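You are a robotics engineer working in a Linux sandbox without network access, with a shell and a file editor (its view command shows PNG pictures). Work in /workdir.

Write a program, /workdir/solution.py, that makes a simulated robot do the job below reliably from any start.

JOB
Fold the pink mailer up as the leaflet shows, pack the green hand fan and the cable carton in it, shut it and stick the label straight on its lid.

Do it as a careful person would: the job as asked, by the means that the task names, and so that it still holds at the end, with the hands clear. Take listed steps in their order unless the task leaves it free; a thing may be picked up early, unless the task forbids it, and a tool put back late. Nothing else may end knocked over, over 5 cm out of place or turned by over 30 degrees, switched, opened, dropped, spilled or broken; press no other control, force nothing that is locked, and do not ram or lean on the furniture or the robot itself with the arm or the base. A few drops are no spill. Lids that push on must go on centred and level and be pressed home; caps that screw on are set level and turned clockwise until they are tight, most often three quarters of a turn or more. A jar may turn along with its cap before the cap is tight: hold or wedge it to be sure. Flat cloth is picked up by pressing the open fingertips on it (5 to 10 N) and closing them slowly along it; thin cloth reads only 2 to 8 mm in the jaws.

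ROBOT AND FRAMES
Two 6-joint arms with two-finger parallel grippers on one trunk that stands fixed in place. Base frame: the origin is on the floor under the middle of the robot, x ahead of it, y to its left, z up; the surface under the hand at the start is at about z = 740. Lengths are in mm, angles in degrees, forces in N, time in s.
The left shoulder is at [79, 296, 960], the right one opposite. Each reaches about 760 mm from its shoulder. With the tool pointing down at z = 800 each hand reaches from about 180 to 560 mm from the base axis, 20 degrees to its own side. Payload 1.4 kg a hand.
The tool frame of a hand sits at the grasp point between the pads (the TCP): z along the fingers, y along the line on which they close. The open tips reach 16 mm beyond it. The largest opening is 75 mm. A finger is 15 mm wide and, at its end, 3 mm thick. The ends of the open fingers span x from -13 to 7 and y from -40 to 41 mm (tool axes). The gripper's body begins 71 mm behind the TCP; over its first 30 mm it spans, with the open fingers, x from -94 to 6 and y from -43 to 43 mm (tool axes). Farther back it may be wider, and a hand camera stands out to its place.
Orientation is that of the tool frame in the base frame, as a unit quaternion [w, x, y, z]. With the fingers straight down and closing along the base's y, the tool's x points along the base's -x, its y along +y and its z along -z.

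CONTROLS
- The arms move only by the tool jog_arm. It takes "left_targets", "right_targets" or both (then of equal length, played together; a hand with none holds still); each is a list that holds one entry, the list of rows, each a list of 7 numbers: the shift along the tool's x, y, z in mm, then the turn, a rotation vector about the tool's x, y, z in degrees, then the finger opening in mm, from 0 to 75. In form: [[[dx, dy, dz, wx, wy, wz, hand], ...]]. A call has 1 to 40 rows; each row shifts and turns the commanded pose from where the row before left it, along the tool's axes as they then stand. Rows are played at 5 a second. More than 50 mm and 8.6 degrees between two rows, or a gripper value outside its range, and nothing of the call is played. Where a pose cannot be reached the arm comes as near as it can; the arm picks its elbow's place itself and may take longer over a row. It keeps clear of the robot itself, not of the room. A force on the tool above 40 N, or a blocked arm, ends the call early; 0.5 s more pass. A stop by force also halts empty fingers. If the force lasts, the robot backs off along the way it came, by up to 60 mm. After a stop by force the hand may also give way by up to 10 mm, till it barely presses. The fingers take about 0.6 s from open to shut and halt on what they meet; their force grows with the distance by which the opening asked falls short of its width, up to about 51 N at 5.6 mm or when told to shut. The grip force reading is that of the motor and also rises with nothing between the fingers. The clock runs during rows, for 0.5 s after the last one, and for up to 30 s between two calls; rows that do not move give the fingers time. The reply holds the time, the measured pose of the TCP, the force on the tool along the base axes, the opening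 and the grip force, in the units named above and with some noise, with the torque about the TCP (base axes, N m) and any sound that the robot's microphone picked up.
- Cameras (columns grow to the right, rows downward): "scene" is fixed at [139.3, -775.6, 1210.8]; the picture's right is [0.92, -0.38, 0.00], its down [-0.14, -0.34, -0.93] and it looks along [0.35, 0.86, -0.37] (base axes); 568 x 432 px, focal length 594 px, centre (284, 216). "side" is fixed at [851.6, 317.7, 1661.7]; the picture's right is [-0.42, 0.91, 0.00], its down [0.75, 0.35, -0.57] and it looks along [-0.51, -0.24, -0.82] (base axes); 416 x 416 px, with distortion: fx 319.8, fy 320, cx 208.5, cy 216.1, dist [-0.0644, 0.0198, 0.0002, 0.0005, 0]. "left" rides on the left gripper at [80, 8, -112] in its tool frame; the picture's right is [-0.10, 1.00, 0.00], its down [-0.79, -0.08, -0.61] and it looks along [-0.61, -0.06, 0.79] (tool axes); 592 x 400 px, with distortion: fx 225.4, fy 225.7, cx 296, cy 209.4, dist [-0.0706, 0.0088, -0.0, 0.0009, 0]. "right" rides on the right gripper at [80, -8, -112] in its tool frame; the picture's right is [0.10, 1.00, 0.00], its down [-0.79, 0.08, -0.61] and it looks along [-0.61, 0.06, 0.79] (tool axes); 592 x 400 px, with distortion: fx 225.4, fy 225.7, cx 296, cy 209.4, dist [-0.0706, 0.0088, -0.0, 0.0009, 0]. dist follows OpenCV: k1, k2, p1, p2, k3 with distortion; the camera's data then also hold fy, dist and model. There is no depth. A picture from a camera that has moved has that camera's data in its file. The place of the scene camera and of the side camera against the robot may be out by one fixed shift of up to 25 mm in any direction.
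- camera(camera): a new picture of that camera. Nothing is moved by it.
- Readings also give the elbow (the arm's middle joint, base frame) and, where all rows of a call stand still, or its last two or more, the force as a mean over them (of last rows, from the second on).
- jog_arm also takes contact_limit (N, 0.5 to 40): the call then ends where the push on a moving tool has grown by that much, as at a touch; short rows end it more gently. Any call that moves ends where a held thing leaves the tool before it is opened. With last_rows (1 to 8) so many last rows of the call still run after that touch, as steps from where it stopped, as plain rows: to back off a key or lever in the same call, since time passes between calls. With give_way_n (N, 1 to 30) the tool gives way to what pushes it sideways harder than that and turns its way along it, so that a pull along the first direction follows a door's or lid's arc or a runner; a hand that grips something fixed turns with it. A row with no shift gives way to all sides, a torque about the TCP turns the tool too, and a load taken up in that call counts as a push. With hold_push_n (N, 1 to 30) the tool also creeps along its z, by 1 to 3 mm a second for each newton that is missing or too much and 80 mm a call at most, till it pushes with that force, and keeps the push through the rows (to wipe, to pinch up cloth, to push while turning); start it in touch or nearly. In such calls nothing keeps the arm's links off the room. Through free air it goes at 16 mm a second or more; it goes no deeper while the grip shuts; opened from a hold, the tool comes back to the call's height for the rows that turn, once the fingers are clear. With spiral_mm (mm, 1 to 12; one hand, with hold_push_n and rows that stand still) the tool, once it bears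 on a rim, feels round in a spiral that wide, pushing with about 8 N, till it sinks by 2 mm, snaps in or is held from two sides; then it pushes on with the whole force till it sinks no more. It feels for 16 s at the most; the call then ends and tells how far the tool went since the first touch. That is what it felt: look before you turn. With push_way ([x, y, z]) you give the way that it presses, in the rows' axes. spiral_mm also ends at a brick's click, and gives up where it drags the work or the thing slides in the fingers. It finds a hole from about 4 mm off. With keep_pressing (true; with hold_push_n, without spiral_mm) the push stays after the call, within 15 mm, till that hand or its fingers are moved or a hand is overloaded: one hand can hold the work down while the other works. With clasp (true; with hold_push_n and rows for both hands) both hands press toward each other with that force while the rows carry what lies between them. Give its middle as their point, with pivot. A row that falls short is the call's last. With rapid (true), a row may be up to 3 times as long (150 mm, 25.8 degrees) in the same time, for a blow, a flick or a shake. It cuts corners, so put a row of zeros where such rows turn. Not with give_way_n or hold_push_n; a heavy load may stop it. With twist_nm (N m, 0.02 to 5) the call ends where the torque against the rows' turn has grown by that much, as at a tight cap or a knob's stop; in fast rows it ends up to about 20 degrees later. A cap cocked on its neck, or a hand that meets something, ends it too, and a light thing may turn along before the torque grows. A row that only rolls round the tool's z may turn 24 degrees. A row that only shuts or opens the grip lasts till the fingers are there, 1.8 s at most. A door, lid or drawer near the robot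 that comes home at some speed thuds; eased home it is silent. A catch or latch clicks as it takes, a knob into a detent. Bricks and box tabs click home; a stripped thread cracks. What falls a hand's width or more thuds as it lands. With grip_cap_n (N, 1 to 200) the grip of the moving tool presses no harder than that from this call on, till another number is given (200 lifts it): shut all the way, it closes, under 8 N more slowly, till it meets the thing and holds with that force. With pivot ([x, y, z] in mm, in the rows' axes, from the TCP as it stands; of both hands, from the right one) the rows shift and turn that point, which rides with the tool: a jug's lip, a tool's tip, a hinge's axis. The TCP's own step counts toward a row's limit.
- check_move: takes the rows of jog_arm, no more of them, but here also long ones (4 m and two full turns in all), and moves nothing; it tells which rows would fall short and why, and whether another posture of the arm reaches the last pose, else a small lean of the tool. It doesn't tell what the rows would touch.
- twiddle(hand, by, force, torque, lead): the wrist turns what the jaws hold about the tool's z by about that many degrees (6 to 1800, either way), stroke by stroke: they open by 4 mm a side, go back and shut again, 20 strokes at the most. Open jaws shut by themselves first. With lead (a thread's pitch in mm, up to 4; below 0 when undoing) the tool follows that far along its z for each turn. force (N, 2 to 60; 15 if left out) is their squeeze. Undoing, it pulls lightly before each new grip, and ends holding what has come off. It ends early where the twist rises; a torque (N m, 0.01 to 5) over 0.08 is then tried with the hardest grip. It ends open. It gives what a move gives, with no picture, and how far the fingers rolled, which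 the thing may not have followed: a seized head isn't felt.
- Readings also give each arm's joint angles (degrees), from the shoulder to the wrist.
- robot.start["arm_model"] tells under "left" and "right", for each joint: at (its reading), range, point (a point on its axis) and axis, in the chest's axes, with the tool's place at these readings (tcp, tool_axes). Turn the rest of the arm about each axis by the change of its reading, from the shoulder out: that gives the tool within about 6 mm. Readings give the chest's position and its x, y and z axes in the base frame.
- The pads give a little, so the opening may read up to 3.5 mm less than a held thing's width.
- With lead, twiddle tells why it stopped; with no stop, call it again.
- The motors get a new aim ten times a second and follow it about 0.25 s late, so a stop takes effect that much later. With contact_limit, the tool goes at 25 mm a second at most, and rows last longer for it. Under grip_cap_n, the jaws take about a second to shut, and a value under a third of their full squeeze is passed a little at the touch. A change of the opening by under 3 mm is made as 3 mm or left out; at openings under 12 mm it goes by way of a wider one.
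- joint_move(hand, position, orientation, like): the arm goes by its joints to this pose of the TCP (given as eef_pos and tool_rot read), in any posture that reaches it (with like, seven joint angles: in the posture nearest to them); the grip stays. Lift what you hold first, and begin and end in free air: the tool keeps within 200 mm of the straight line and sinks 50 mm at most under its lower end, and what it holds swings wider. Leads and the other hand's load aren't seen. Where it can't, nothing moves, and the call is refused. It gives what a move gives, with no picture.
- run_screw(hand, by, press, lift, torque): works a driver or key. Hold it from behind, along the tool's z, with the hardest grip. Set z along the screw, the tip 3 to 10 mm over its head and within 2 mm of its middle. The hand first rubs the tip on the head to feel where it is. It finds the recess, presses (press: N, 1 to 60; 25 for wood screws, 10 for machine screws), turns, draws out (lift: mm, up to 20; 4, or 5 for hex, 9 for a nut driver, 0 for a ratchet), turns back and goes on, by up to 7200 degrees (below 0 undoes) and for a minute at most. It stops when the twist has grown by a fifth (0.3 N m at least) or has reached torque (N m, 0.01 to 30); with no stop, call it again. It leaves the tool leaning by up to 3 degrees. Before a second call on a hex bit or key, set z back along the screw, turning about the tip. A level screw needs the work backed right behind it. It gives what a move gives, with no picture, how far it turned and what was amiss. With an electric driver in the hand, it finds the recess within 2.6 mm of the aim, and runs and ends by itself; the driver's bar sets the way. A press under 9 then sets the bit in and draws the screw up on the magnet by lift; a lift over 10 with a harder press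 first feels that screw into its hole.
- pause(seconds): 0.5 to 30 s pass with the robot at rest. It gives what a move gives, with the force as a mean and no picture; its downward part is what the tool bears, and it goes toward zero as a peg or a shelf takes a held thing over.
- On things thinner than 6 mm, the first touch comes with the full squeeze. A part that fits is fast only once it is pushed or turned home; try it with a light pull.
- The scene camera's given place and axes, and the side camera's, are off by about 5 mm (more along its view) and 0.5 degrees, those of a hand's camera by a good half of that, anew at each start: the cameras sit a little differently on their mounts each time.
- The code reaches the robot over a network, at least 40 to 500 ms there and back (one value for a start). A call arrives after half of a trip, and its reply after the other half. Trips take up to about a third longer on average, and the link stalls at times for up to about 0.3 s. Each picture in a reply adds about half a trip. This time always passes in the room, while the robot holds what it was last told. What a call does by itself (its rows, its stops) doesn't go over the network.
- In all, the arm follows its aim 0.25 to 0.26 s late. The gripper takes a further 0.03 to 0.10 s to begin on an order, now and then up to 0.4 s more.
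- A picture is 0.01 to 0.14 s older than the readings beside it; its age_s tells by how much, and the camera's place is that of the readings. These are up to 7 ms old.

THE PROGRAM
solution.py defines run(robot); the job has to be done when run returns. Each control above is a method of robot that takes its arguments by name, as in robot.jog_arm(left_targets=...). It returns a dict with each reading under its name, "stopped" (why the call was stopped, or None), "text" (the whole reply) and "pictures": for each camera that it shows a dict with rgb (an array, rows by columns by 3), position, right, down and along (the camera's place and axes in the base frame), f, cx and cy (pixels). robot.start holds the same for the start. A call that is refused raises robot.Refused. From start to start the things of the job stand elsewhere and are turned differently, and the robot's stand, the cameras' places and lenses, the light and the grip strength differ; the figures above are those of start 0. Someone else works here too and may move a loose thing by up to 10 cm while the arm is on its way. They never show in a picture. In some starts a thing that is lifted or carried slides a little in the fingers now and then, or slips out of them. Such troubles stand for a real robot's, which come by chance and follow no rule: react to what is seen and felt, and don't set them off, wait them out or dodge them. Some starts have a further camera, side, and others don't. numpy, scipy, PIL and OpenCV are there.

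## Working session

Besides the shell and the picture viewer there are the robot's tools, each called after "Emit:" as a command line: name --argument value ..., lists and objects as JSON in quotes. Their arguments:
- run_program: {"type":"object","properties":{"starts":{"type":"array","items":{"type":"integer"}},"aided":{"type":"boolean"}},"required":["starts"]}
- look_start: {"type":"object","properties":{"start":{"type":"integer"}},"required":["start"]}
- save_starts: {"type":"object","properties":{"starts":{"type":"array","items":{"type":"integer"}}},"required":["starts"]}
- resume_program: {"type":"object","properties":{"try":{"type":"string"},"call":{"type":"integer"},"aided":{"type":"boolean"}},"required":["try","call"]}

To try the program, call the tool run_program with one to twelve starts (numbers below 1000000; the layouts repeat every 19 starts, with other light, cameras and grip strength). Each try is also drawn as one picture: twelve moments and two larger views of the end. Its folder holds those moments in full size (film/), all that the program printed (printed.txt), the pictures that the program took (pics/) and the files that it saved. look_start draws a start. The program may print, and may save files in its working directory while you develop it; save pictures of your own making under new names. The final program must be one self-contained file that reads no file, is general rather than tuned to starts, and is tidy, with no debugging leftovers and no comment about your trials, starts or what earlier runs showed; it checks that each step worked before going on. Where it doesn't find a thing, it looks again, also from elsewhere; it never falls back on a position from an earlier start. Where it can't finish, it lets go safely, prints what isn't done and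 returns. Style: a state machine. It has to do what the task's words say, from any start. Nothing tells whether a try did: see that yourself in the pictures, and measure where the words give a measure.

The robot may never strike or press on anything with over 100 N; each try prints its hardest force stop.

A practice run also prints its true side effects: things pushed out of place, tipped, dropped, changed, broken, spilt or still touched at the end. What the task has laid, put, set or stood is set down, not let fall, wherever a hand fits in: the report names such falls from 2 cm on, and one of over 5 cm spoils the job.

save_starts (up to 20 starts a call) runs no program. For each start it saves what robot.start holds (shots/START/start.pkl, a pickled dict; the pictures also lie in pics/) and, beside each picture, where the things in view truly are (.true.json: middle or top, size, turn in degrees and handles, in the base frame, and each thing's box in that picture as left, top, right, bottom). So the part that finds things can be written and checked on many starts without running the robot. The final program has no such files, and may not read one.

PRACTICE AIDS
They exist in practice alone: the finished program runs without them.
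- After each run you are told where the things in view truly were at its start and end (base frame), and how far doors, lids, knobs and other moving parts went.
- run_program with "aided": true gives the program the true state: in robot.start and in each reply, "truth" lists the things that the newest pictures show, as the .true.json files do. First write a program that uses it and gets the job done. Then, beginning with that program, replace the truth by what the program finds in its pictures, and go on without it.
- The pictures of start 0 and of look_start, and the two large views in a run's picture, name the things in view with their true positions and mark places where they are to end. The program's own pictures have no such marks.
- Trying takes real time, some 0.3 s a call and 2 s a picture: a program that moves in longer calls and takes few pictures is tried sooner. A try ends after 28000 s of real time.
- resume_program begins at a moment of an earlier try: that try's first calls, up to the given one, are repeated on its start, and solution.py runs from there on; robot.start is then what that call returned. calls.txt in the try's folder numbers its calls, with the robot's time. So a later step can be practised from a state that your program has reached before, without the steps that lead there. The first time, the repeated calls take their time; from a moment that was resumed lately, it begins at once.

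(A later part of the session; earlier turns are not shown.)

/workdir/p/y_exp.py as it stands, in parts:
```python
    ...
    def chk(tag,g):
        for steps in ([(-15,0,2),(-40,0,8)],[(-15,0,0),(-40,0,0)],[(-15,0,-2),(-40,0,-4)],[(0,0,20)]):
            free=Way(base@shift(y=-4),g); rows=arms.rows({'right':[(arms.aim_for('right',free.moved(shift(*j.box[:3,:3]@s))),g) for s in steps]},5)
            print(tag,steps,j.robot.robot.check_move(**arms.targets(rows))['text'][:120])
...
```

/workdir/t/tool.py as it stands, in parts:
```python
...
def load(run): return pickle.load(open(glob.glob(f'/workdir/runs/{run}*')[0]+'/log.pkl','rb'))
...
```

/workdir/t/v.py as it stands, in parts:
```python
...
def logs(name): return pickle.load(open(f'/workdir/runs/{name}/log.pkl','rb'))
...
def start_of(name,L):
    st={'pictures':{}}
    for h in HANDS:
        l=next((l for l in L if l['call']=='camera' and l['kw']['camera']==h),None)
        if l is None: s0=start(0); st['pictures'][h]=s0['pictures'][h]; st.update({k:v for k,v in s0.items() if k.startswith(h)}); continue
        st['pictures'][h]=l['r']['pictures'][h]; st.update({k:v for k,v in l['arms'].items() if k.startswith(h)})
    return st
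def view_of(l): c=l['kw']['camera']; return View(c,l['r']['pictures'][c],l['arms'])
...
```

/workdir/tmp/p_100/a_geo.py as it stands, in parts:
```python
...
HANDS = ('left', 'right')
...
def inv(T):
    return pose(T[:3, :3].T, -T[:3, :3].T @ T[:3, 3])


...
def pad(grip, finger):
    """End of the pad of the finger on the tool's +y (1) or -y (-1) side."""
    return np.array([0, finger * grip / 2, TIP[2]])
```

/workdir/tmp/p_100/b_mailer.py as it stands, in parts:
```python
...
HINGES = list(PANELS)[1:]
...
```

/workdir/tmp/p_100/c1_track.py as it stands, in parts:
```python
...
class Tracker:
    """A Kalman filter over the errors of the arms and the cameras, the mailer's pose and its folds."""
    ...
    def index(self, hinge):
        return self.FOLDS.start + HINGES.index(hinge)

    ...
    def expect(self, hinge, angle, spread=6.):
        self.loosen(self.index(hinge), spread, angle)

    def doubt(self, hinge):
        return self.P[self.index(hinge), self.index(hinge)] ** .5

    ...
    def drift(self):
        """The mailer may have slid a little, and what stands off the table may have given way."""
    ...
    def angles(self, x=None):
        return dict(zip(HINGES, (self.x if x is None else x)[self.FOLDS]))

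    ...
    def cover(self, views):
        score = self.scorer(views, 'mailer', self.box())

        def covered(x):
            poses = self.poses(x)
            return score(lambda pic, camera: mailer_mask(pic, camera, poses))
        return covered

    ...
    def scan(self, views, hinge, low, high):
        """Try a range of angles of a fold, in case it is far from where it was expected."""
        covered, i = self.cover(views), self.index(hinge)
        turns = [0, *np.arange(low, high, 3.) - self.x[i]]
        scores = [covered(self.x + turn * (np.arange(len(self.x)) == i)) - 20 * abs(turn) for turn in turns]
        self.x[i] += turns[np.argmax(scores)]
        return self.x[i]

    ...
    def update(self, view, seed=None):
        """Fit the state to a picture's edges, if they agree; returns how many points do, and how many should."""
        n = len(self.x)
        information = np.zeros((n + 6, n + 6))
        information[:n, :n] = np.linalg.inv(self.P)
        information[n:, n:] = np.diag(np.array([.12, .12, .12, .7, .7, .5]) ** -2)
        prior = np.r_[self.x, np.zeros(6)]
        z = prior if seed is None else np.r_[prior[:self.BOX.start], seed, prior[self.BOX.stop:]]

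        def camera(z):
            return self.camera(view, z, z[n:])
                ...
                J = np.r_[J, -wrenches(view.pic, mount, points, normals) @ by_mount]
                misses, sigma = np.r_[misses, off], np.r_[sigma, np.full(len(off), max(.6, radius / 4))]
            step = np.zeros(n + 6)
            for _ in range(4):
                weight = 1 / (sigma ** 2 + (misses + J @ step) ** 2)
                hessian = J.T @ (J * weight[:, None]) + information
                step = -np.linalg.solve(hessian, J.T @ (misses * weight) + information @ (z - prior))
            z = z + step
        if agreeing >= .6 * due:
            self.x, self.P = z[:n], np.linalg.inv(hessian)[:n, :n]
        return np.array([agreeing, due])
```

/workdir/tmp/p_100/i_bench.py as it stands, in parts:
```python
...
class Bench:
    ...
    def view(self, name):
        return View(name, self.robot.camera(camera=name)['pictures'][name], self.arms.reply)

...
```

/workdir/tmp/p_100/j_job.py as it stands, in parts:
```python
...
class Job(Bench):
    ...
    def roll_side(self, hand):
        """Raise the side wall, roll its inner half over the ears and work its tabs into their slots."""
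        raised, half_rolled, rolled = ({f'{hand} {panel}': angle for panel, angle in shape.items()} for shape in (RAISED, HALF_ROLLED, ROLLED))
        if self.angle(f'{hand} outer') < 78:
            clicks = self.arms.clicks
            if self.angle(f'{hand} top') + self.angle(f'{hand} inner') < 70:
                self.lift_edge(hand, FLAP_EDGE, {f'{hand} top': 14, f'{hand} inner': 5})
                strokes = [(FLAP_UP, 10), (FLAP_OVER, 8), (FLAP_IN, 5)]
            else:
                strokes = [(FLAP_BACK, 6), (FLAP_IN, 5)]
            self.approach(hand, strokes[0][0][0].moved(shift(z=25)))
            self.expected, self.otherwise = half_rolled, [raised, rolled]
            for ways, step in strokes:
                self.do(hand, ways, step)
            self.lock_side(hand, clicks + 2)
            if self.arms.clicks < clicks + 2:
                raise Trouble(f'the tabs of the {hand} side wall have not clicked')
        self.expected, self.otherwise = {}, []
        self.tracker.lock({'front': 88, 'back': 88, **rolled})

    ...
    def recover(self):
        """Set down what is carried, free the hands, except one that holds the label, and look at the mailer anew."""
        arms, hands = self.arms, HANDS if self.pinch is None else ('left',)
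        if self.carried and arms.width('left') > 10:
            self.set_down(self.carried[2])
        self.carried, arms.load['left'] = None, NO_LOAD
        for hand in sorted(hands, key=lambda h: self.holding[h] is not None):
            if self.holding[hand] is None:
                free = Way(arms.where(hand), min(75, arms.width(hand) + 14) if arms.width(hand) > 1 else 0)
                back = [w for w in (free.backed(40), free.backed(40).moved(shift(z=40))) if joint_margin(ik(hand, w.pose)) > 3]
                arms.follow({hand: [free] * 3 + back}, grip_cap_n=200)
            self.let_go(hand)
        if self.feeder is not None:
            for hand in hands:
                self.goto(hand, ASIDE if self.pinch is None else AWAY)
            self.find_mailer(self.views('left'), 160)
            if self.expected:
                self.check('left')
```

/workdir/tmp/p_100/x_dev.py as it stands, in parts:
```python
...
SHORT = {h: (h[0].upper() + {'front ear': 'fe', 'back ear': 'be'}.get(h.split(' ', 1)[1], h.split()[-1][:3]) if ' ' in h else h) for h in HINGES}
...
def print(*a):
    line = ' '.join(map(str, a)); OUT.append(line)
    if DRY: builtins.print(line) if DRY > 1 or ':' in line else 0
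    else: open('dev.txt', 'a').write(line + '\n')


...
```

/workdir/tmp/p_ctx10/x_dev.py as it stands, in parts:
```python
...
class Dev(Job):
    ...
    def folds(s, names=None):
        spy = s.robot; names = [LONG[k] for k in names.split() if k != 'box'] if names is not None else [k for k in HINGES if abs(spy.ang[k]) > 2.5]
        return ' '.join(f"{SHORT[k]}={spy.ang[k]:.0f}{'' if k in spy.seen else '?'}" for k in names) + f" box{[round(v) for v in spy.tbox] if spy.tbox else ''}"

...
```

```bash
cd /workdir; cat runs/101_start88/dev.txt | cut -c1-200
```

```text
from /workdir/tmp/snaps/100_88_356.pkl 0.58
pressed label[ 5.  0. 89.] yaw-91 tilt3 w 0.0 [-20.  35.  90.]
shut [(-15, 0, 2), (-40, 0, 8)] right hand would fall short: row 4, 5, 6, 7, 8, 9 (row 4: the arm would meet the other arm; short by 4.0 mm and 0.0 degr
shut [(-15, 0, 0), (-40, 0, 0)] right hand would fall short: row 5, 6, 7, 8, 9 (row 5: the arm would meet the other arm; short by 4.0 mm and 0.0 degrees
shut [(-15, 0, -2), (-40, 0, -4)] right hand would fall short: row 5, 6, 7, 8, 9 (row 5: the arm would meet the other arm; short by 4.0 mm and 0.0 degrees
shut [(0, 0, 20)] right hand would fall short: row 5 (row 5: the arm would meet the other arm; short by 5.0 mm and 0.0 degrees; no clear p
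lifted label[ 5.  0. 89.] yaw-91 tilt2 w 0.0 [-20.  35.  90.]
tacked label[ 5.  0. 89.] yaw-91 tilt2 w 0.0 [-20.  35.  89.]
open10 label[ 5.  0. 88.] yaw-91 tilt2 w 10.2 [-18.  35.  92.]
open10 [(-15, 0, 2), (-40, 0, 8)] right hand would fall short: row 5, 6, 7, 8, 9, 10 (row 5: the arm would meet the other arm; short by 4.0 mm and 0.0 deg
open10 [(-15, 0, 0), (-40, 0, 0)] right hand would fall short: row 5, 6, 7, 8, 9, 10 (row 5: the arm would meet the other arm; short by 4.0 mm and 0.0 deg
open10 [(-15, 0, -2), (-40, 0, -4)] right hand would fall short: row 6, 7, 8, 9, 10 (row 6: the arm would meet the other arm; short by 4.0 mm and 0.0 degree
open10 [(0, 0, 20)] right hand would fall short: row 5 (row 5: the arm would meet the other arm; short by 4.0 mm and 0.0 degrees; no clear p
open16 label[ 5.  0. 87.] yaw-91 tilt2 w 16.1 [-17.  35.  93.]
open16 [(-15, 0, 2), (-40, 0, 8)] right hand would fall short: row 5, 6, 7, 8, 9, 10 (row 5: the arm would meet the other arm; short by 4.0 mm and 0.0 deg
open16 [(-15, 0, 0), (-40, 0, 0)] right hand would fall short: row 5, 6, 7, 8, 9, 10 (row 5: the arm would meet the other arm; short by 4.0 mm and 0.0 deg
open16 [(-15, 0, -2), (-40, 0, -4)] right hand would fall short: row 6, 7, 8, 9, 10 (row 6: the arm would meet the other arm; short by 4.0 mm and 0.0 degree
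open16 [(0, 0, 20)] right hand would fall short: row 5 (row 5: the arm would meet the other arm; short by 4.0 mm and 0.0 degrees; no clear p
left off label[ 5.  0. 87.] yaw-91 tilt2 w 16.1 [-17.  35.  93.]
(-8, 0, 1) label[ 5.  0. 86.] yaw-91 tilt2 w 9.9 [-22.  33.  90.]
(-15, 0, 2) label[ 6.  0. 84.] yaw-91 tilt2 w 10.2 [-30.  32.  90.]
(-25, 0, 4) label[ 6.  0. 82.] yaw-91 tilt2 w 10.2 [-40.  32.  91.]
(-40, 0, 8) label[ 6.  0. 80.] yaw-91 tilt2 w 10.2 [-55.  31.  94.]
  NOTE check 370 right hand would fall short: row 2, 3, 4, 5, 6 (row 2: the arm would meet the other arm; short by 5.0 mm and 0.0 degrees; no clear posture reaches the last pose from here; it does wit
CRASH: follow({'right':[free.moved(shift(*j.box[:3,:3]@s))]},5); lab(str(s))
    ~~~~~~~~~~~^^^^^^^^^^^^^^^^^^^^^^^^^^^^^^^^^^^^^^^^^^^^^^^^^^
  File "solution.py", line 933, in follow
    self.play(self.rows({h: [(self.aim_for(h, w), w.grip) for w in ways[h]] for h in ways}, step, turn), **options)
    ~~~~~~~~~^^^^^^^^^^^^^^^^^^^^^^^^^^^^^^^^^^^^^^^^^^^^^^^^^^^^^^^^^^^^^^^^^^^^^^^^^^^^^^^^^^^^^^^^^^^^^^^^^^^^^^
  File "solution.py", line 982, in play
    part = self.playable({h: rows[h][:40] for h in rows})
  File "solution.py", line 977, in playable
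    raise Trouble(f'the move cannot be made: {text}')
<run_path>.Trouble: the move cannot be made: right hand would fall short: row 2, 3, 4, 5, 6 (row 2: the arm would meet the other arm; short by 5.0 mm and 0.0 degrees; no clear posture reaches the last

#370 end box[385.  68.  -1.] err[-13.3  -5.    0.1]
fan[ 1. 10. 24.] yaw179 tilt4 carton[ 7. 56. 40.] yaw-1 tilt4 label[ 6.  0. 80.] yaw-91 tilt2
```

```bash
cd /workdir; sed -n '/== crease_front_wall/,/== right_walls t=4/p' runs/100_start76/dev.txt | cut -c1-200 | head -24; echo; sed -n '/== crease_front_wall/,$p' runs/100_start89/dev.txt | cut -c1-200 | head -16; cd t; python3 v.py 100:76 166,167,168 3 .8 or
```

```text
#114 == crease_front_wall t=246 front=21/22 back=88/88 Lbe=-17/-16 Lwin=23/24 Rbe=-15/-16 box[312.   8.   2.] err[5.5 6.5 0.5]
ease [[15, 15], [15, 14], [15, 15]]
  find 695 695 [-0.1  0.1  0. ]
#139 check front=81/85 Lfe=-3/-7 Rfe=-6/-7 box[370.  74.  -2.] err[6.1 5.5 0.6]
#139 == fold_right_ears t=301 front=81/85 back=83/84 Lfe=-3/-7 Lbe=-17/-16? Lwin=23/24? Rfe=-6/-7 Rbe=-16/-16 box[370.  74.  -2.] err[6.1 5.5 0.6]
#151 check Rbe=81/80 back=76/76 box[370.  74.  -2.] err[7.3 6.9 0.5]
  weak 158 sc150/216 si223/263 ri132/157
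#158 check Rfe=79/80 front=75/78 box[370.  74.  -2.] err[6.5 7.7 0.4]
#158 == right_walls t=351 front=75/78 back=76/76 Lfe=-5/-7 Lbe=-16/-16 Lwin=24/24? Rfe=79/80 Rbe=80/80 box[370.  74.  -2.] err[6.5 7.7 0.4]
  weak 168 sc152/221 si222/245 ri147/169
#168 check front=66/85 back=85/86 box[370.  74.  -2.] err[7.6 7.8 0.5]
  VISION front 66 is 85
right_walls: the front fold stands at 66 degrees
  at 168 ['state', 'right_walls', 'check', 'check', 'views', 'view'] w 0.0 0.0
#172 trouble front=66/85 back=85/86 Lfe=-5/-7 Lbe=-16/-16 Lwin=25/24 Rfe=78/80? Rbe=81/80 box[370.  74.  -2.] err[7.6 7.8 0.5]
  find 828 829 [-0.9 -0.4 -0. ]
  weak 184 sc210/221 si169/231 ri228/324 le190/283
#184 check front=68/85? box[370.  74.  -2.] err[6.  6.6 0.4]
#184 recovered front=68/85? back=85/86? Lfe=-1/-7 Lbe=-17/-16 Lwin=24/24 Rfe=82/80 Rbe=80/80 box[370.  74.  -2.] err[6.  6.6 0.4]
#184 == right_walls t=400 front=68/85? back=85/86? Lfe=-1/-7 Lbe=-17/-16 Lwin=24/24 Rfe=82/80 Rbe=80/80 box[370.  74.  -2.] err[6.  6.6 0.4]

#136 == crease_front_wall t=268 front=20/20 back=87/87 Lbe=-16/-16 Lwin=24/24 Rbe=-18/-16 box[321.  12.   1.] err[-3.   1.1  0.1]
ease [[15, 15], [15, 15], [15, 15]]
  find 688 686 [-0.4  0.4  0. ]
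#161 check front=86/86 Lfe=-8/-9 Rfe=-10/-9 box[373.  11.  -1.] err[-3.  -1.   0.4]
#161 == fold_right_ears t=316 front=86/86 back=83/84 Lfe=-8/-9 Lbe=-16/-16? Lwin=25/24? Rfe=-10/-9 Rbe=-15/-16 box[373.  11.  -1.] err[-3.  -1.   0.4]
#173 check Rbe=80/79 back=76/76 box[373.  11.  -1.] err[-2.1  0.2  0.3]
#180 check Rfe=77/78 front=79/79 box[373.  11.  -1.] err[-2.4  0.4  0.3]
#180 == right_walls t=362 front=79/79 back=76/76 Lfe=-8/-9 Lbe=-16/-16 Lwin=24/24? Rfe=77/78 Rbe=79/79 box[373.  11.  -1.] err[-2.4  0.4  0.3]
#190 check front=78/86 back=85/87 box[373.  11.  -1.] err[-2.7  0.7  0.3]
right_walls: the front fold stands at 78 degrees
  at 190 ['state', 'right_walls', 'check', 'check', 'views', 'view'] w 0.0 0.0
#194 trouble front=78/86 back=85/87 Lfe=-3/-9 Lbe=-15/-16 Lwin=25/24 Rfe=77/78? Rbe=80/79 box[373.  11.  -1.] err[-2.7  0.7  0.3]
  find 951 952 [-0.1  0.1  0. ]
  weak 206 sc335/342 si189/230 ri235/278 le172/252
#206 check front=85/86? box[373.  11.  -1.] err[-2.2  1.1  0.4]
#206 recovered front=85/86? back=86/87? Lfe=-6/-9 Lbe=-16/-16 Lwin=25/24 Rfe=78/78 Rbe=80/79 box[373.  11.  -1.] err[-2.2  1.1  0.4]
```

View /workdir/tmp/a.png

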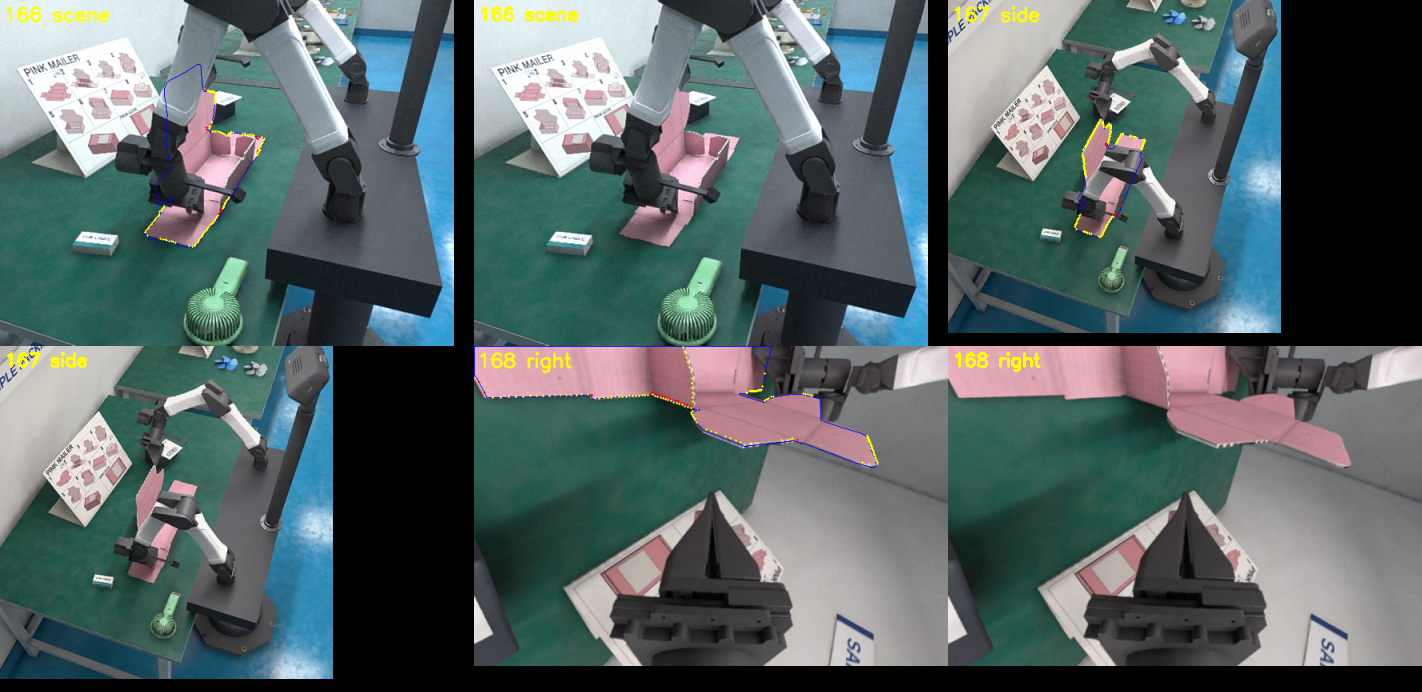

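```bash
cd /workdir/t; ls; cat data.py | head -12 | cut -c1-220; for f in chk*.py rech*.py; do [ -f $f ] && { echo "## $f"; cat $f | cut -c1-240; }; done
```

```text
crop.py
data.py
dry.py
ears.py
grip.py
grip2.py
grip3.py
hh.py
lg.py
o1.py
o10.py
o11.py
o12.py
o13.py
o14.py
o15.py
o16.py
o17.py
o18.py
o19.py
o2.py
o20.py
o21.py
o22.py
o23.py
o24.py
o25.py
o26.py
o27.py
o28.py
o29.py
o3.py
o30.py
o31.py
o32.py
o4.py
o5.py
o6.py
o7.py
o8.py
o9.py
prep.py
sum.py
swap.py
tool.py
tr.py
v.py
from tool import *
CHAIN=[('030',0,20),('038',21,44),('045',45,71),('048',72,106),('064',107,120),('067',121,146),('076',147,203),('077',204,225),('079',226,275),('083',276,334),('090',335,400)]
def chain_logs():
    out=[]
    for r,a,b in CHAIN:
        for l in load(r):
            if a<=l['n']<=b: l['run']=r; out.append(l)
    return out
def hand_pics(L):
    return [l for l in L if l['call']=='camera' and l['kw']['camera'] in HANDS]
if __name__=='__main__':
    L=chain_logs(); H=hand_pics(L); print(len(H)); ims=[]
```

```bash
cd /workdir/t; cat tool.py | head -12 | cut -c1-200; cat > chk.py <<'E'
"replay logged checks: chk.py part(0/1) runs"
from v import *
import glob,copy,os
os.environ['OMP_NUM_THREADS']='1'
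def checks(name):
    L=logs(name); t0=Tracker(start_of(name,L)); i=0
    while i<len(L):
        if L[i]['call']=='camera' and 'check' in L[i]['stack'] and L[i]['stack'][-2]=='views' and 'find_mailer' not in L[i]['stack']:
            G=[L[i]]
            while i+1<len(L) and L[i+1]['call']=='camera' and L[i+1]['stack']==G[0]['stack']: i+=1; G.append(L[i])
            t=copy.deepcopy(t0); t.x=G[0]['x'].copy(); t.P=G[0]['P'].copy(); t.locked=set(G[0]['locked'])
            recent=[l for l in L if G[0]['n']-1<=l['n']<=G[-1]['n']]
            yield G,t,{k:G[-1]['ang'][k] for k in HINGES if any(k in l['seen'] for l in recent)}
        i+=1
def fit(t,views,angles):
    t=copy.deepcopy(t)
    for h,a in angles.items(): t.expect(h,a)
    t.drift(); fits=[t.update(v) for v in views]; return t,np.array(fits)
if __name__=='__main__':
    part=int(sys.argv[1]); names=[d.split('/')[-1] for r in sys.argv[2:] for d in sorted(glob.glob(f'/workdir/runs/{r}_start*'))][part::2]; out=[]
    for name in names:
        seen={}
        for G,t,truth in checks(name):
            E=G[0]['job']['expected']; key=tuple(E)+(G[0]['stack'][0],); seen[key]=seen.get(key,0)+1
            if G[0]['job'].get('otherwise') or not E or seen[key]>2 or any('top' in k for k in E): continue
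            views=[view_of(l) for l in G]; before=t.angles()
            B,fb=fit(t,views,E); tr=copy.deepcopy(B); curves={}
            cov=B.cover(views)
            for h,a in E.items():
                i=B.index(h); xs=np.arange(min(before[h],a)-9,max(before[h],a)+16,3.); curves[h]=(xs,np.array([cov(B.x+(x-B.x[i])*(np.arange(len(B.x))==i)) for x in xs])-cov(B.x))
            S={h:tr.scan(views,h,min(before[h],a)-9,max(before[h],a)+16) for h,a in E.items()}
            A,fa=fit(t,views,S)
            out.append(dict(name=name,n=G[-1]['n'],stack=G[0]['stack'],E=E,before={h:before[h] for h in E},truth=truth,B={h:B.angles()[h] for h in E},dB={h:B.doubt(h) for h in E},fb=fb,S=S,A={h:A.angles()[h] for h in E},dA={h:A.doubt(h) for h in E},fa=fa,curves=curves,cams=[v.name for v in views]))
        pickle.dump(out,open(f'/workdir/tmp/chk{part}.pkl','wb'))
E
export OMP_NUM_THREADS=1 OPENBLAS_NUM_THREADS=1; time (timeout 560 python3 chk.py 0 100 097 & timeout 560 python3 chk.py 1 100 097; wait)
```

```text
import glob,pickle,sys,os
for _f in sorted(glob.glob('/workdir/p/[a-w]*_*.py')): exec(compile(open(_f).read(),_f,'exec'))
from scipy.spatial import cKDTree, ConvexHull
np.set_printoptions(suppress=True, precision=1, linewidth=200)
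SHORT = {h: (h[0].upper() + {'front ear': 'fe', 'back ear': 'be'}.get(h.split(' ', 1)[1], h.split()[-1][:3]) if ' ' in h else h) for h in HINGES}
LONG = {v: k for k, v in SHORT.items()}
def A(base=FLAT,**kw):
    a=dict(base)
    for k,v in kw.items():
        for n in HINGES:
            if SHORT[n]==k or SHORT[n][1:]==k and ' ' in n: a[n]=v
    return a
real	1m53.317s
user	3m38.025s
sys	0m2.925s
```

```bash
cd /workdir/t; cat > chk2.py <<'E'
from v import *
from collections import defaultdict
D=[d for p in (0,1) for d in pickle.load(open(f'/workdir/tmp/chk{p}.pkl','rb'))]; print(len(D))
G=defaultdict(list)
for d in D:
    for h in d['E']:
        if h in d['truth']:
            T=d['truth'][h]; G[(d['stack'][1][:14],SHORT[h])].append((d['A'][h]-T,d['B'][h]-T,d['E'][h]-T,d['dB'][h]))
            if max(abs(d['A'][h]-T),abs(d['B'][h]-T))>5.5:
                xs,c=d['curves'][h]
                print(d['name'][:3],d['name'][9:],d['n'],d['stack'][1][:12],SHORT[h],f"true{T:.0f} exp{d['E'][h]:.0f} B{d['B'][h]:.0f}±{d['dB'][h]:.1f} S{d['S'][h]:.0f} A{d['A'][h]:.0f} gain{c.max():.0f} agree B{d['fb'][:,0]} A{d['fa'][:,0]}")
for k,v in G.items():
    v=np.array(v); print(k,len(v),'rms',np.sqrt((v[:,:3]**2).mean(0)),'doubt',v[:,3].mean().round(1))
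E
python3 chk2.py | cut -c1-170
```

```text
313
100 76 168 right_walls front true85 exp86 B76±1.0 S76 A66 gain17 agree B[159 215 147] A[152 222 147]
100 76 200 right_walls front true85 exp86 B72±3.2 S76 A68 gain153 agree B[151 220 148] A[148 199 146]
100 79 271 fold_wings Rwin true94 exp93 B93±0.5 S93 A110 gain2 agree B[272 221  58 160] A[277 222  60 175]
100 89 190 right_walls front true86 exp86 B78±1.9 S79 A78 gain137 agree B[260 179 140] A[213 185 137]
100 89 219 right_walls front true86 exp86 B78±1.9 S80 A78 gain155 agree B[257 176 147] A[260 185 146]
100 91 177 crease_front Rfe true-9 exp-7 B-1±1.3 S-7 A-1 gain216 agree B[192 215  91] A[192 215  91]
100 91 356 shut_lid tuck true92 exp89 B86±0.4 S86 A86 gain0 agree B[220 211 163] A[221 214 163]
097 57 161 fold_right_e Rbe true-15 exp80 B79±0.9 S-10 A-15 gain5586 agree B[157 160 206] A[181 160 228]
097 60 163 fold_right_e Rbe true1 exp80 B80±6.1 S2 A1 gain5768 agree B[199 161 127] A[208 181 146]
097 62 267 fold_left_ea Lbe true81 exp80 B74±4.7 S74 A71 gain2 agree B[146 270 185] A[149 269 185]
097 62 373 shut_lid lid true88 exp90 B86±0.6 S88 A81 gain97 agree B[210 193 120] A[213 196  51]
100 78 379 shut_lid tuck true92 exp89 B85±0.5 S88 A87 gain465 agree B[158 267 118] A[168 264 195]
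100 88 184 right_walls front true86 exp86 B79±2.4 S81 A82 gain63 agree B[214 243 155] A[217 248 154]
100 88 340 shut_lid tuck true92 exp89 B85±0.4 S85 A85 gain0 agree B[189 213 212] A[187 217 212]
100 90 319 shut_lid tuck true92 exp89 B87±0.3 S87 A87 gain0 agree B[194 282 208] A[192 283 209]
100 94 203 crease_front front true84 exp86 B74±3.6 S84 A74 gain3986 agree B[178 313  84] A[204 290  83]
100 94 411 shut_lid tuck true92 exp89 B86±0.3 S86 A86 gain23 agree B[177 314 212] A[163 315 212]
097 68 160 fold_right_e Rbe true2 exp80 B77±0.9 S5 A1 gain4860 agree B[159 232 180] A[171 244 199]
097 68 242 fold_left_ea Lfe true81 exp80 B75±3.5 S75 A74 gain3 agree B[287 190 118] A[287 191 117]
097 74 349 fold_wings Rwin true46 exp45 B51±1.1 S51 A52 gain4 agree B[128 244  53 134] A[126 245  52 132]
('lift_wing', 'Lwin') 35 rms [ 0.7  0.6 10.7] doubt 0.5
('raise_front_wa', 'front') 24 rms [1.1 1.1 1.4] doubt 0.6
('raise_front_wa', 'Lwin') 24 rms [0.5 0.5 1.3] doubt 0.4
('raise_back_wal', 'back') 24 rms [0.3 0.3 1.4] doubt 0.6
('raise_back_wal', 'Lwin') 24 rms [0.9 0.5 1.9] doubt 0.7
('crease_back_wa', 'back') 23 rms [0.4 0.4 1.4] doubt 0.4
('crease_back_wa', 'Lbe') 23 rms [0.6 0.6 1.6] doubt 0.4
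('crease_back_wa', 'Rbe') 23 rms [1.  1.  1.6] doubt 2.6
('crease_front_w', 'front') 24 rms [2.4 2.2 0.9] doubt 0.8
('crease_front_w', 'Lfe') 24 rms [2.2 2.1 2.3] doubt 2.3
('crease_front_w', 'Rfe') 24 rms [2.  1.9 2.3] doubt 1.0
('fold_right_ear', 'Rbe') 26 rms [ 0.6 28.2 28.7] doubt 0.7
('fold_right_ear', 'Rfe') 24 rms [0.5 0.5 2.2] doubt 0.9
('right_walls', 'front') 25 rms [5.7 4.3 0.7] doubt 1.2
('right_walls', 'back') 25 rms [1.  1.  0.9] doubt 0.3
('flatten_wing', 'Lwin') 10 rms [0.4 0.4 0.9] doubt 0.9
('fold_left_ears', 'Lbe') 16 rms [2.6 1.7 1.3] doubt 1.4
('fold_left_ears', 'Lfe') 17 rms [2.  1.6 1.1] doubt 1.8
('fold_wings', 'Rwin') 15 rms [4.7 1.7 1.1] doubt 0.6
('fold_wings', 'lid') 28 rms [1.8 1.8 2. ] doubt 0.4
('fold_wings', 'Lwin') 13 rms [1.4 0.8 1.3] doubt 1.3
('bend_tuck', 'tuck') 12 rms [1.  1.  1.2] doubt 2.8
('bend_tuck', 'lid') 12 rms [1.8 1.9 1.1] doubt 0.4
('shut_lid', 'lid') 13 rms [3.1 2.5 2.2] doubt 0.5
('shut_lid', 'tuck') 13 rms [4.2 4.3 2.6] doubt 0.4
('recover', 'Rbe') 3 rms [0.5 0.5 0.6] doubt 0.5
('recover', 'lid') 2 rms [1.5 1.8 5.4] doubt 0.5
('recover', 'Rwin') 2 rms [2.6 2.6 4.9] doubt 0.7
```

```bash
cd /workdir/t; python3 v.py 100:94 201,202,203 3 1 o; cp ../tmp/a.png ../tmp/b.png; python3 v.py 100:89 188,189 2 1.3 o; python3 - <<'E'
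import cv2,numpy as np
a,b=cv2.imread('/workdir/tmp/b.png'),cv2.imread('/workdir/tmp/a.png'); w=max(a.shape[1],b.shape[1])
cv2.imwrite('/workdir/tmp/a.png',np.vstack([np.pad(x,((0,0),(0,w-x.shape[1]),(0,0))) for x in (a,b)]))
E
```

```text
(no output)
```

View /workdir/tmp/a.png

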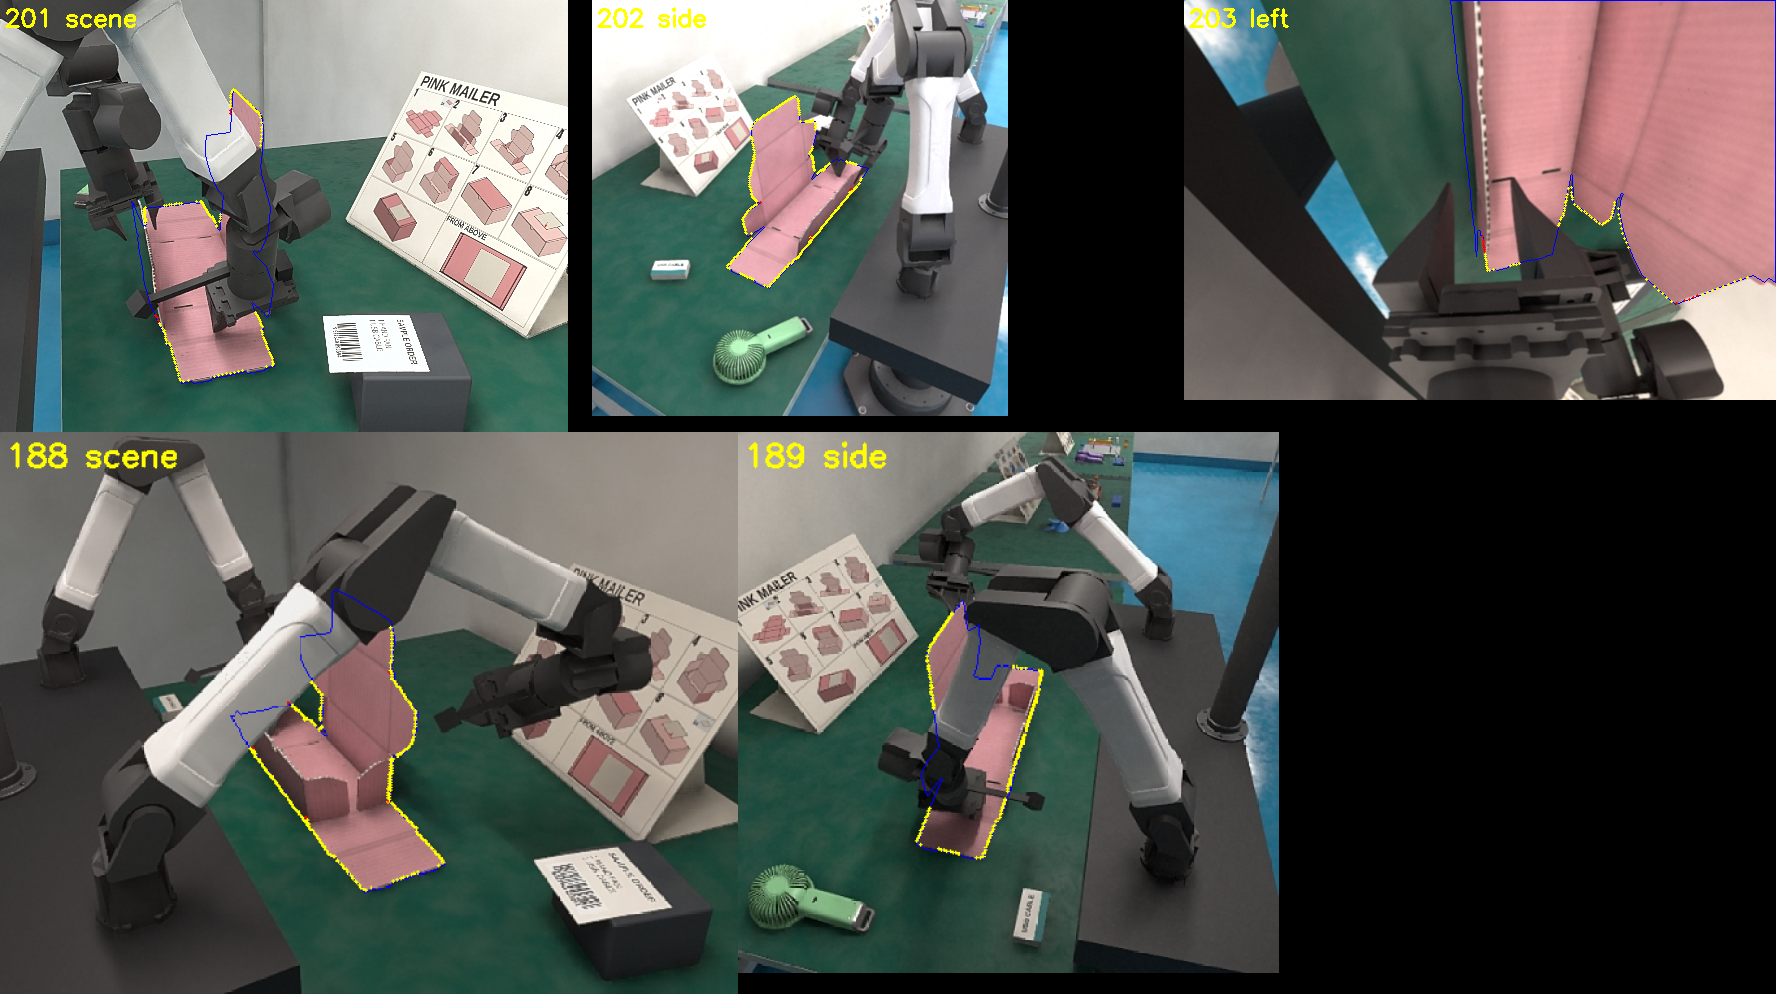

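```bash
cd /workdir; python3 - <<'E'
def sub(f,a,b):
    s=open(f).read(); assert s.count(a)==1,(f,a,s.count(a)); open(f,'w').write(s.replace(a,b))
sub('p/c1_track.py',"""        if agreeing >= .6 * due:
            self.x, self.P = z[:n], np.linalg.inv(hessian)[:n, :n]
""","""        if agreeing >= .6 * due:
            too_far = [(h, angle, self.doubt(h)) for h, angle in self.angles().items() if view.name not in HANDS]
            self.x, self.P = z[:n], np.linalg.inv(hessian)[:n, :n]
            for fold in too_far:
                self.expect(*fold)
""")
sub('p/c1_track.py',"""        \"\"\"Fit the state to a picture's edges, if they agree; returns how many points do, and how many should.\"\"\"""",
"""        \"\"\"Fit the state to a picture's edges, if they agree; returns how many points do, and how many should.
        The fixed cameras are too far off to measure the folds.\"\"\"""")
E
cd t; sed -i "s/ or any('top' in k for k in E)//" chk.py; export OMP_NUM_THREADS=1 OPENBLAS_NUM_THREADS=1; (timeout 560 python3 chk.py 0 100 097 & timeout 560 python3 chk.py 1 100 097; wait); python3 chk2.py | cut -c1-170
```

```text
359
100 86 214 roll_right_s Rtop true6 exp14 B14±3.6 S16 A14 gain39 agree B[250 141 177] A[250 141 177]
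100 86 214 roll_right_s Rinn true14 exp5 B6±3.8 S6 A6 gain46 agree B[250 141 177] A[250 141 177]
100 86 356 shut_lid lid true91 exp90 B86±0.6 S91 A98 gain175 agree B[182 147 174] A[182 147 134]
097 57 161 fold_right_e Rbe true-15 exp80 B79±0.9 S-10 A-16 gain5569 agree B[157 162 206] A[181 162 227]
097 60 163 fold_right_e Rbe true1 exp80 B80±6.1 S5 A1 gain5324 agree B[199 163 130] A[208 184 148]
097 62 409 shut_lid lid true88 exp90 B96±5.9 S96 A101 gain3 agree B[210 200 128] A[184 198 128]
097 70 265 recover Rout true10 exp50 B37±3.2 S37 A29 gain-744 agree B[167 218 151 231] A[199 226 157 246]
097 70 265 recover Rtop true64 exp40 B44±4.4 S61 A63 gain3340 agree B[167 218 151 231] A[199 226 157 246]
097 70 265 recover Rinn true118 exp64 B68±4.6 S71 A73 gain2680 agree B[167 218 151 231] A[199 226 157 246]
097 73 353 shut_lid lid true91 exp90 B97±5.8 S97 A104 gain0 agree B[198 256 170] A[217 237 169]
100 78 379 shut_lid lid true88 exp90 B97±5.8 S97 A105 gain0 agree B[158 261 147] A[171 238 150]
100 90 138 crease_front front true86 exp86 B85±3.7 S85 A93 gain8 agree B[156 274  83] A[156 274 122]
097 58 221 roll_right_s Rtop true6 exp14 B14±3.5 S14 A14 gain9 agree B[195 224 205] A[195 224 205]
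097 58 221 roll_right_s Rinn true13 exp5 B5±3.8 S5 A5 gain-10 agree B[195 224 205] A[195 224 205]
097 58 303 recover Lout true90 exp50 B50±6.1 S51 A51 gain200 agree B[47  0  0  3] A[47  0  0  3]
097 58 303 recover Ltop true86 exp40 B40±6.1 S40 A40 gain47 agree B[47  0  0  3] A[47  0  0  3]
097 61 252 recover Rout true13 exp50 B19±1.7 S19 A12 gain-9770 agree B[209 185 199 224] A[227 260 265 218]
097 68 160 fold_right_e Rbe true2 exp80 B77±0.9 S5 A1 gain4876 agree B[159 186 179] A[171 238 197]
097 68 290 recover Lout true90 exp50 B50±6.1 S64 A64 gain2803 agree B[ 88 126  51  31] A[ 91 118  56  32]
097 68 290 recover Ltop true87 exp40 B40±6.1 S26 A26 gain19 agree B[ 88 126  51  31] A[ 91 118  56  32]
097 68 290 recover Linn true92 exp64 B64±6.1 S64 A64 gain176 agree B[ 88 126  51  31] A[ 91 118  56  32]
097 71 213 roll_right_s Rtop true8 exp14 B16±3.5 S19 A17 gain269 agree B[176 224 178] A[161 224 178]
097 71 213 roll_right_s Rinn true14 exp5 B5±3.8 S5 A3 gain276 agree B[176 224 178] A[161 224 178]
097 71 284 recover Rout true11 exp50 B39±1.1 S39 A26 gain-687 agree B[158 213 182 195] A[159 222 183 194]
097 71 284 recover Rinn true71 exp64 B63±4.2 S63 A64 gain248 agree B[158 213 182 195] A[159 222 183 194]
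('lift_wing', 'Lwin') 35 rms [ 1.2  1.  10.7] doubt 0.6
('raise_front_wa', 'front') 24 rms [1.3 1.2 1.4] doubt 1.1
('raise_front_wa', 'Lwin') 24 rms [0.5 0.6 1.3] doubt 0.4
('raise_back_wal', 'back') 24 rms [0.6 0.4 1.4] doubt 1.9
('raise_back_wal', 'Lwin') 24 rms [1.4 1.  1.9] doubt 2.0
('crease_back_wa', 'back') 23 rms [0.3 0.3 1.4] doubt 0.4
('crease_back_wa', 'Lbe') 23 rms [0.6 0.6 1.6] doubt 0.4
('crease_back_wa', 'Rbe') 23 rms [1.5 1.5 1.6] doubt 4.6
('crease_front_w', 'front') 24 rms [1.5 0.5 0.9] doubt 1.7
('crease_front_w', 'Lfe') 24 rms [2.1 2.3 2.3] doubt 6.1
('crease_front_w', 'Rfe') 24 rms [0.7 0.6 2.3] doubt 1.3
('fold_right_ear', 'Rbe') 26 rms [ 0.6 28.2 28.7] doubt 0.8
('fold_right_ear', 'Rfe') 24 rms [0.6 0.5 2.2] doubt 0.9
('right_walls', 'front') 25 rms [0.9 0.7 0.7] doubt 6.1
('right_walls', 'back') 25 rms [1.3 1.2 0.9] doubt 0.6
('roll_right_sid', 'Rtop') 20 rms [3.7 3.3 3. ] doubt 3.6
('roll_right_sid', 'Rinn') 20 rms [4.  3.5 3.9] doubt 3.8
('flatten_wing', 'Lwin') 10 rms [1.  1.  0.9] doubt 1.4
('fold_left_ears', 'Lbe') 16 rms [0.8 0.6 1.3] doubt 0.9
('fold_left_ears', 'Lfe') 17 rms [1.4 1.2 1.1] doubt 2.1
('roll_left_side', 'Ltop') 18 rms [1.7 1.4 2.7] doubt 3.6
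('roll_left_side', 'Linn') 18 rms [2.2 1.6 3. ] doubt 3.9
('fold_wings', 'Rwin') 15 rms [1.7 0.6 1.1] doubt 1.3
('fold_wings', 'lid') 28 rms [1.9 1.9 2. ] doubt 0.4
('fold_wings', 'Lwin') 13 rms [1.5 0.9 1.3] doubt 1.4
('bend_tuck', 'tuck') 12 rms [1.7 1.2 1.2] doubt 6.1
('bend_tuck', 'lid') 12 rms [1.6 1.4 1.1] doubt 2.0
('shut_lid', 'lid') 13 rms [7.4 4.2 2.2] doubt 1.8
('shut_lid', 'tuck') 13 rms [3.1 3.1 2.6] doubt 1.8
('recover', 'Rbe') 3 rms [0.9 0.9 0.6] doubt 0.7
('recover', 'lid') 2 rms [0.3 0.3 5.4] doubt 0.4
('recover', 'Rout') 6 rms [ 9.8 16.  27.4] doubt 1.2
('recover', 'Rtop') 6 rms [2.1 8.2 9.9] doubt 4.3
('recover', 'Rinn') 6 rms [18.6 20.7 22.7] doubt 4.4
('recover', 'Rwin') 2 rms [1.4 1.1 4.9] doubt 0.4
('recover', 'Lout') 2 rms [32.9 39.7 39.7] doubt 6.1
('recover', 'Ltop') 2 rms [54.  46.7 46.7] doubt 6.1
('recover', 'Linn') 1 rms [28.5 28.5 28.5] doubt 6.1
```

```bash
cd /workdir/t; sed -n '/== raise_front_wall/,$p' ../runs/100_start82/dev.txt | cut -c1-170 | head -14; python3 tr.py 100:82 112 137 front,back,lid,Lwin | cut -c1-200; python3 v.py 100:82 128,129,130,137 2 .9 r
```

```text
#74 == raise_front_wall t=126 Lwin=15/16 box[317.   9.   0.] err[ 3.2 -0.6 -0.2]
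ease [[15, 15], [15, 15], [15, 15], [15, 15], [15, 15]]
  find 909 909 [-0.6 -0.   0. ]
#102 check front=20/21 Lwin=23/24 box[390.   8.   1.] err[ 2.8  0.7 -0.4]
#102 == raise_back_wall t=178 front=20/21 Lwin=23/24 box[390.   8.   1.] err[ 2.8  0.7 -0.4]
ease [[15, 15], [15, 15], [15, 15], [15, 15]]
  find 836 836 [-0.8 -0.  -0. ]
#130 check back=23/23 Lwin=24/24 lid=1/3 box[312.   9.   1.] err[ 3.8  0.8 -0.2]
#130 == crease_back_wall t=228 front=21/22 back=23/23 Lwin=24/24 box[312.   9.   1.] err[ 3.8  0.8 -0.2]
  weak 133 ri49/247
  find 214 240 [28.  0.  0.]
crease_back_wall: the mailer has moved
  at 137 ['state', 'crease_back_wall', 'hold', 'approach', 'look', 'views', 'view'] w 39.8 0.0
#141 trouble front=21/22 back=23/22? Lwin=24/24 box[316.   5.   1.] err[27.8  4.8 -0.2] TILT20
112 drag     front=21? back=-1? lid=1? Lwin=24? | l tip[ -8 267   0] aim[-37 254   0] w0.0 F[3 4 1] | r tip[ -11 -267    0] aim[  -5 -257    0] w0.0 F[-1 -4  0] box315,9,-1
113 drag     front=21? back=-1? lid=1? Lwin=24? | l tip[ -8 274  33] aim[ -8 275  35] w0.0 F[ 0  0 -1] | r tip[ -12 -274   34] aim[ -11 -275   35] w0.0 F[ 0  0 -1] box314,9,0
118 goto     front=22 back=-0 lid=1? Lwin=24? | r tip[-16 -29  29] aim[-15 -30  28] w0.0 F[-1  0  0] box314,9,0
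120 do       front=22 back=-0 lid=1? Lwin=24? | r tip[-18 -30   1] aim[-49 -63 -33] w0.0 F[-1  0 19] box314,9,0
121 goto     front=22 back=-0 lid=0 Lwin=24 | l tip[205 171  39] aim[205 172  39] w40.0 F[-1 -1  0] box314,9,0
123 do       front=22 back=-0 lid=0 Lwin=32 | l tip[205 117  27] aim[205 114  34] w40.0 F[ 4  0 -2] box314,9,0
124 do       front=22 back=-0 lid=-0 Lwin=44 | l tip[207 125  24] aim[207 127  26] w2.2 F[-3 -1  1] box314,9,0
125 do       front=22 back=60 lid=11 Lwin=45 | l tip[ 70 128 150] aim[ 60 127 142] w3.0 F[ 3  0 -2] box311,9,1 tilt7
126 do       front=22 back=29 lid=3 Lwin=45 | l tip[168 129  94] aim[171 127  99] w2.8 F[-5  2  0] box312,9,1
127 do       front=22 back=23 lid=3? Lwin=24 | l tip[158 214 114] aim[157 214 115] w39.8 F[-2 -1  1] box312,9,1
131 let_go   front=22 back=22 lid=3? Lwin=24 | r tip[-18 -30  28] aim[-18 -30  31] w0.0 F[ 1 -1 -2] box314,9,1 tilt16
132 goto     front=22 back=22? lid=3? Lwin=24 | r tip[   1 -176   29] aim[   0 -177   28] w0.0 F[0 0 1] box316,5,1 tilt20
```

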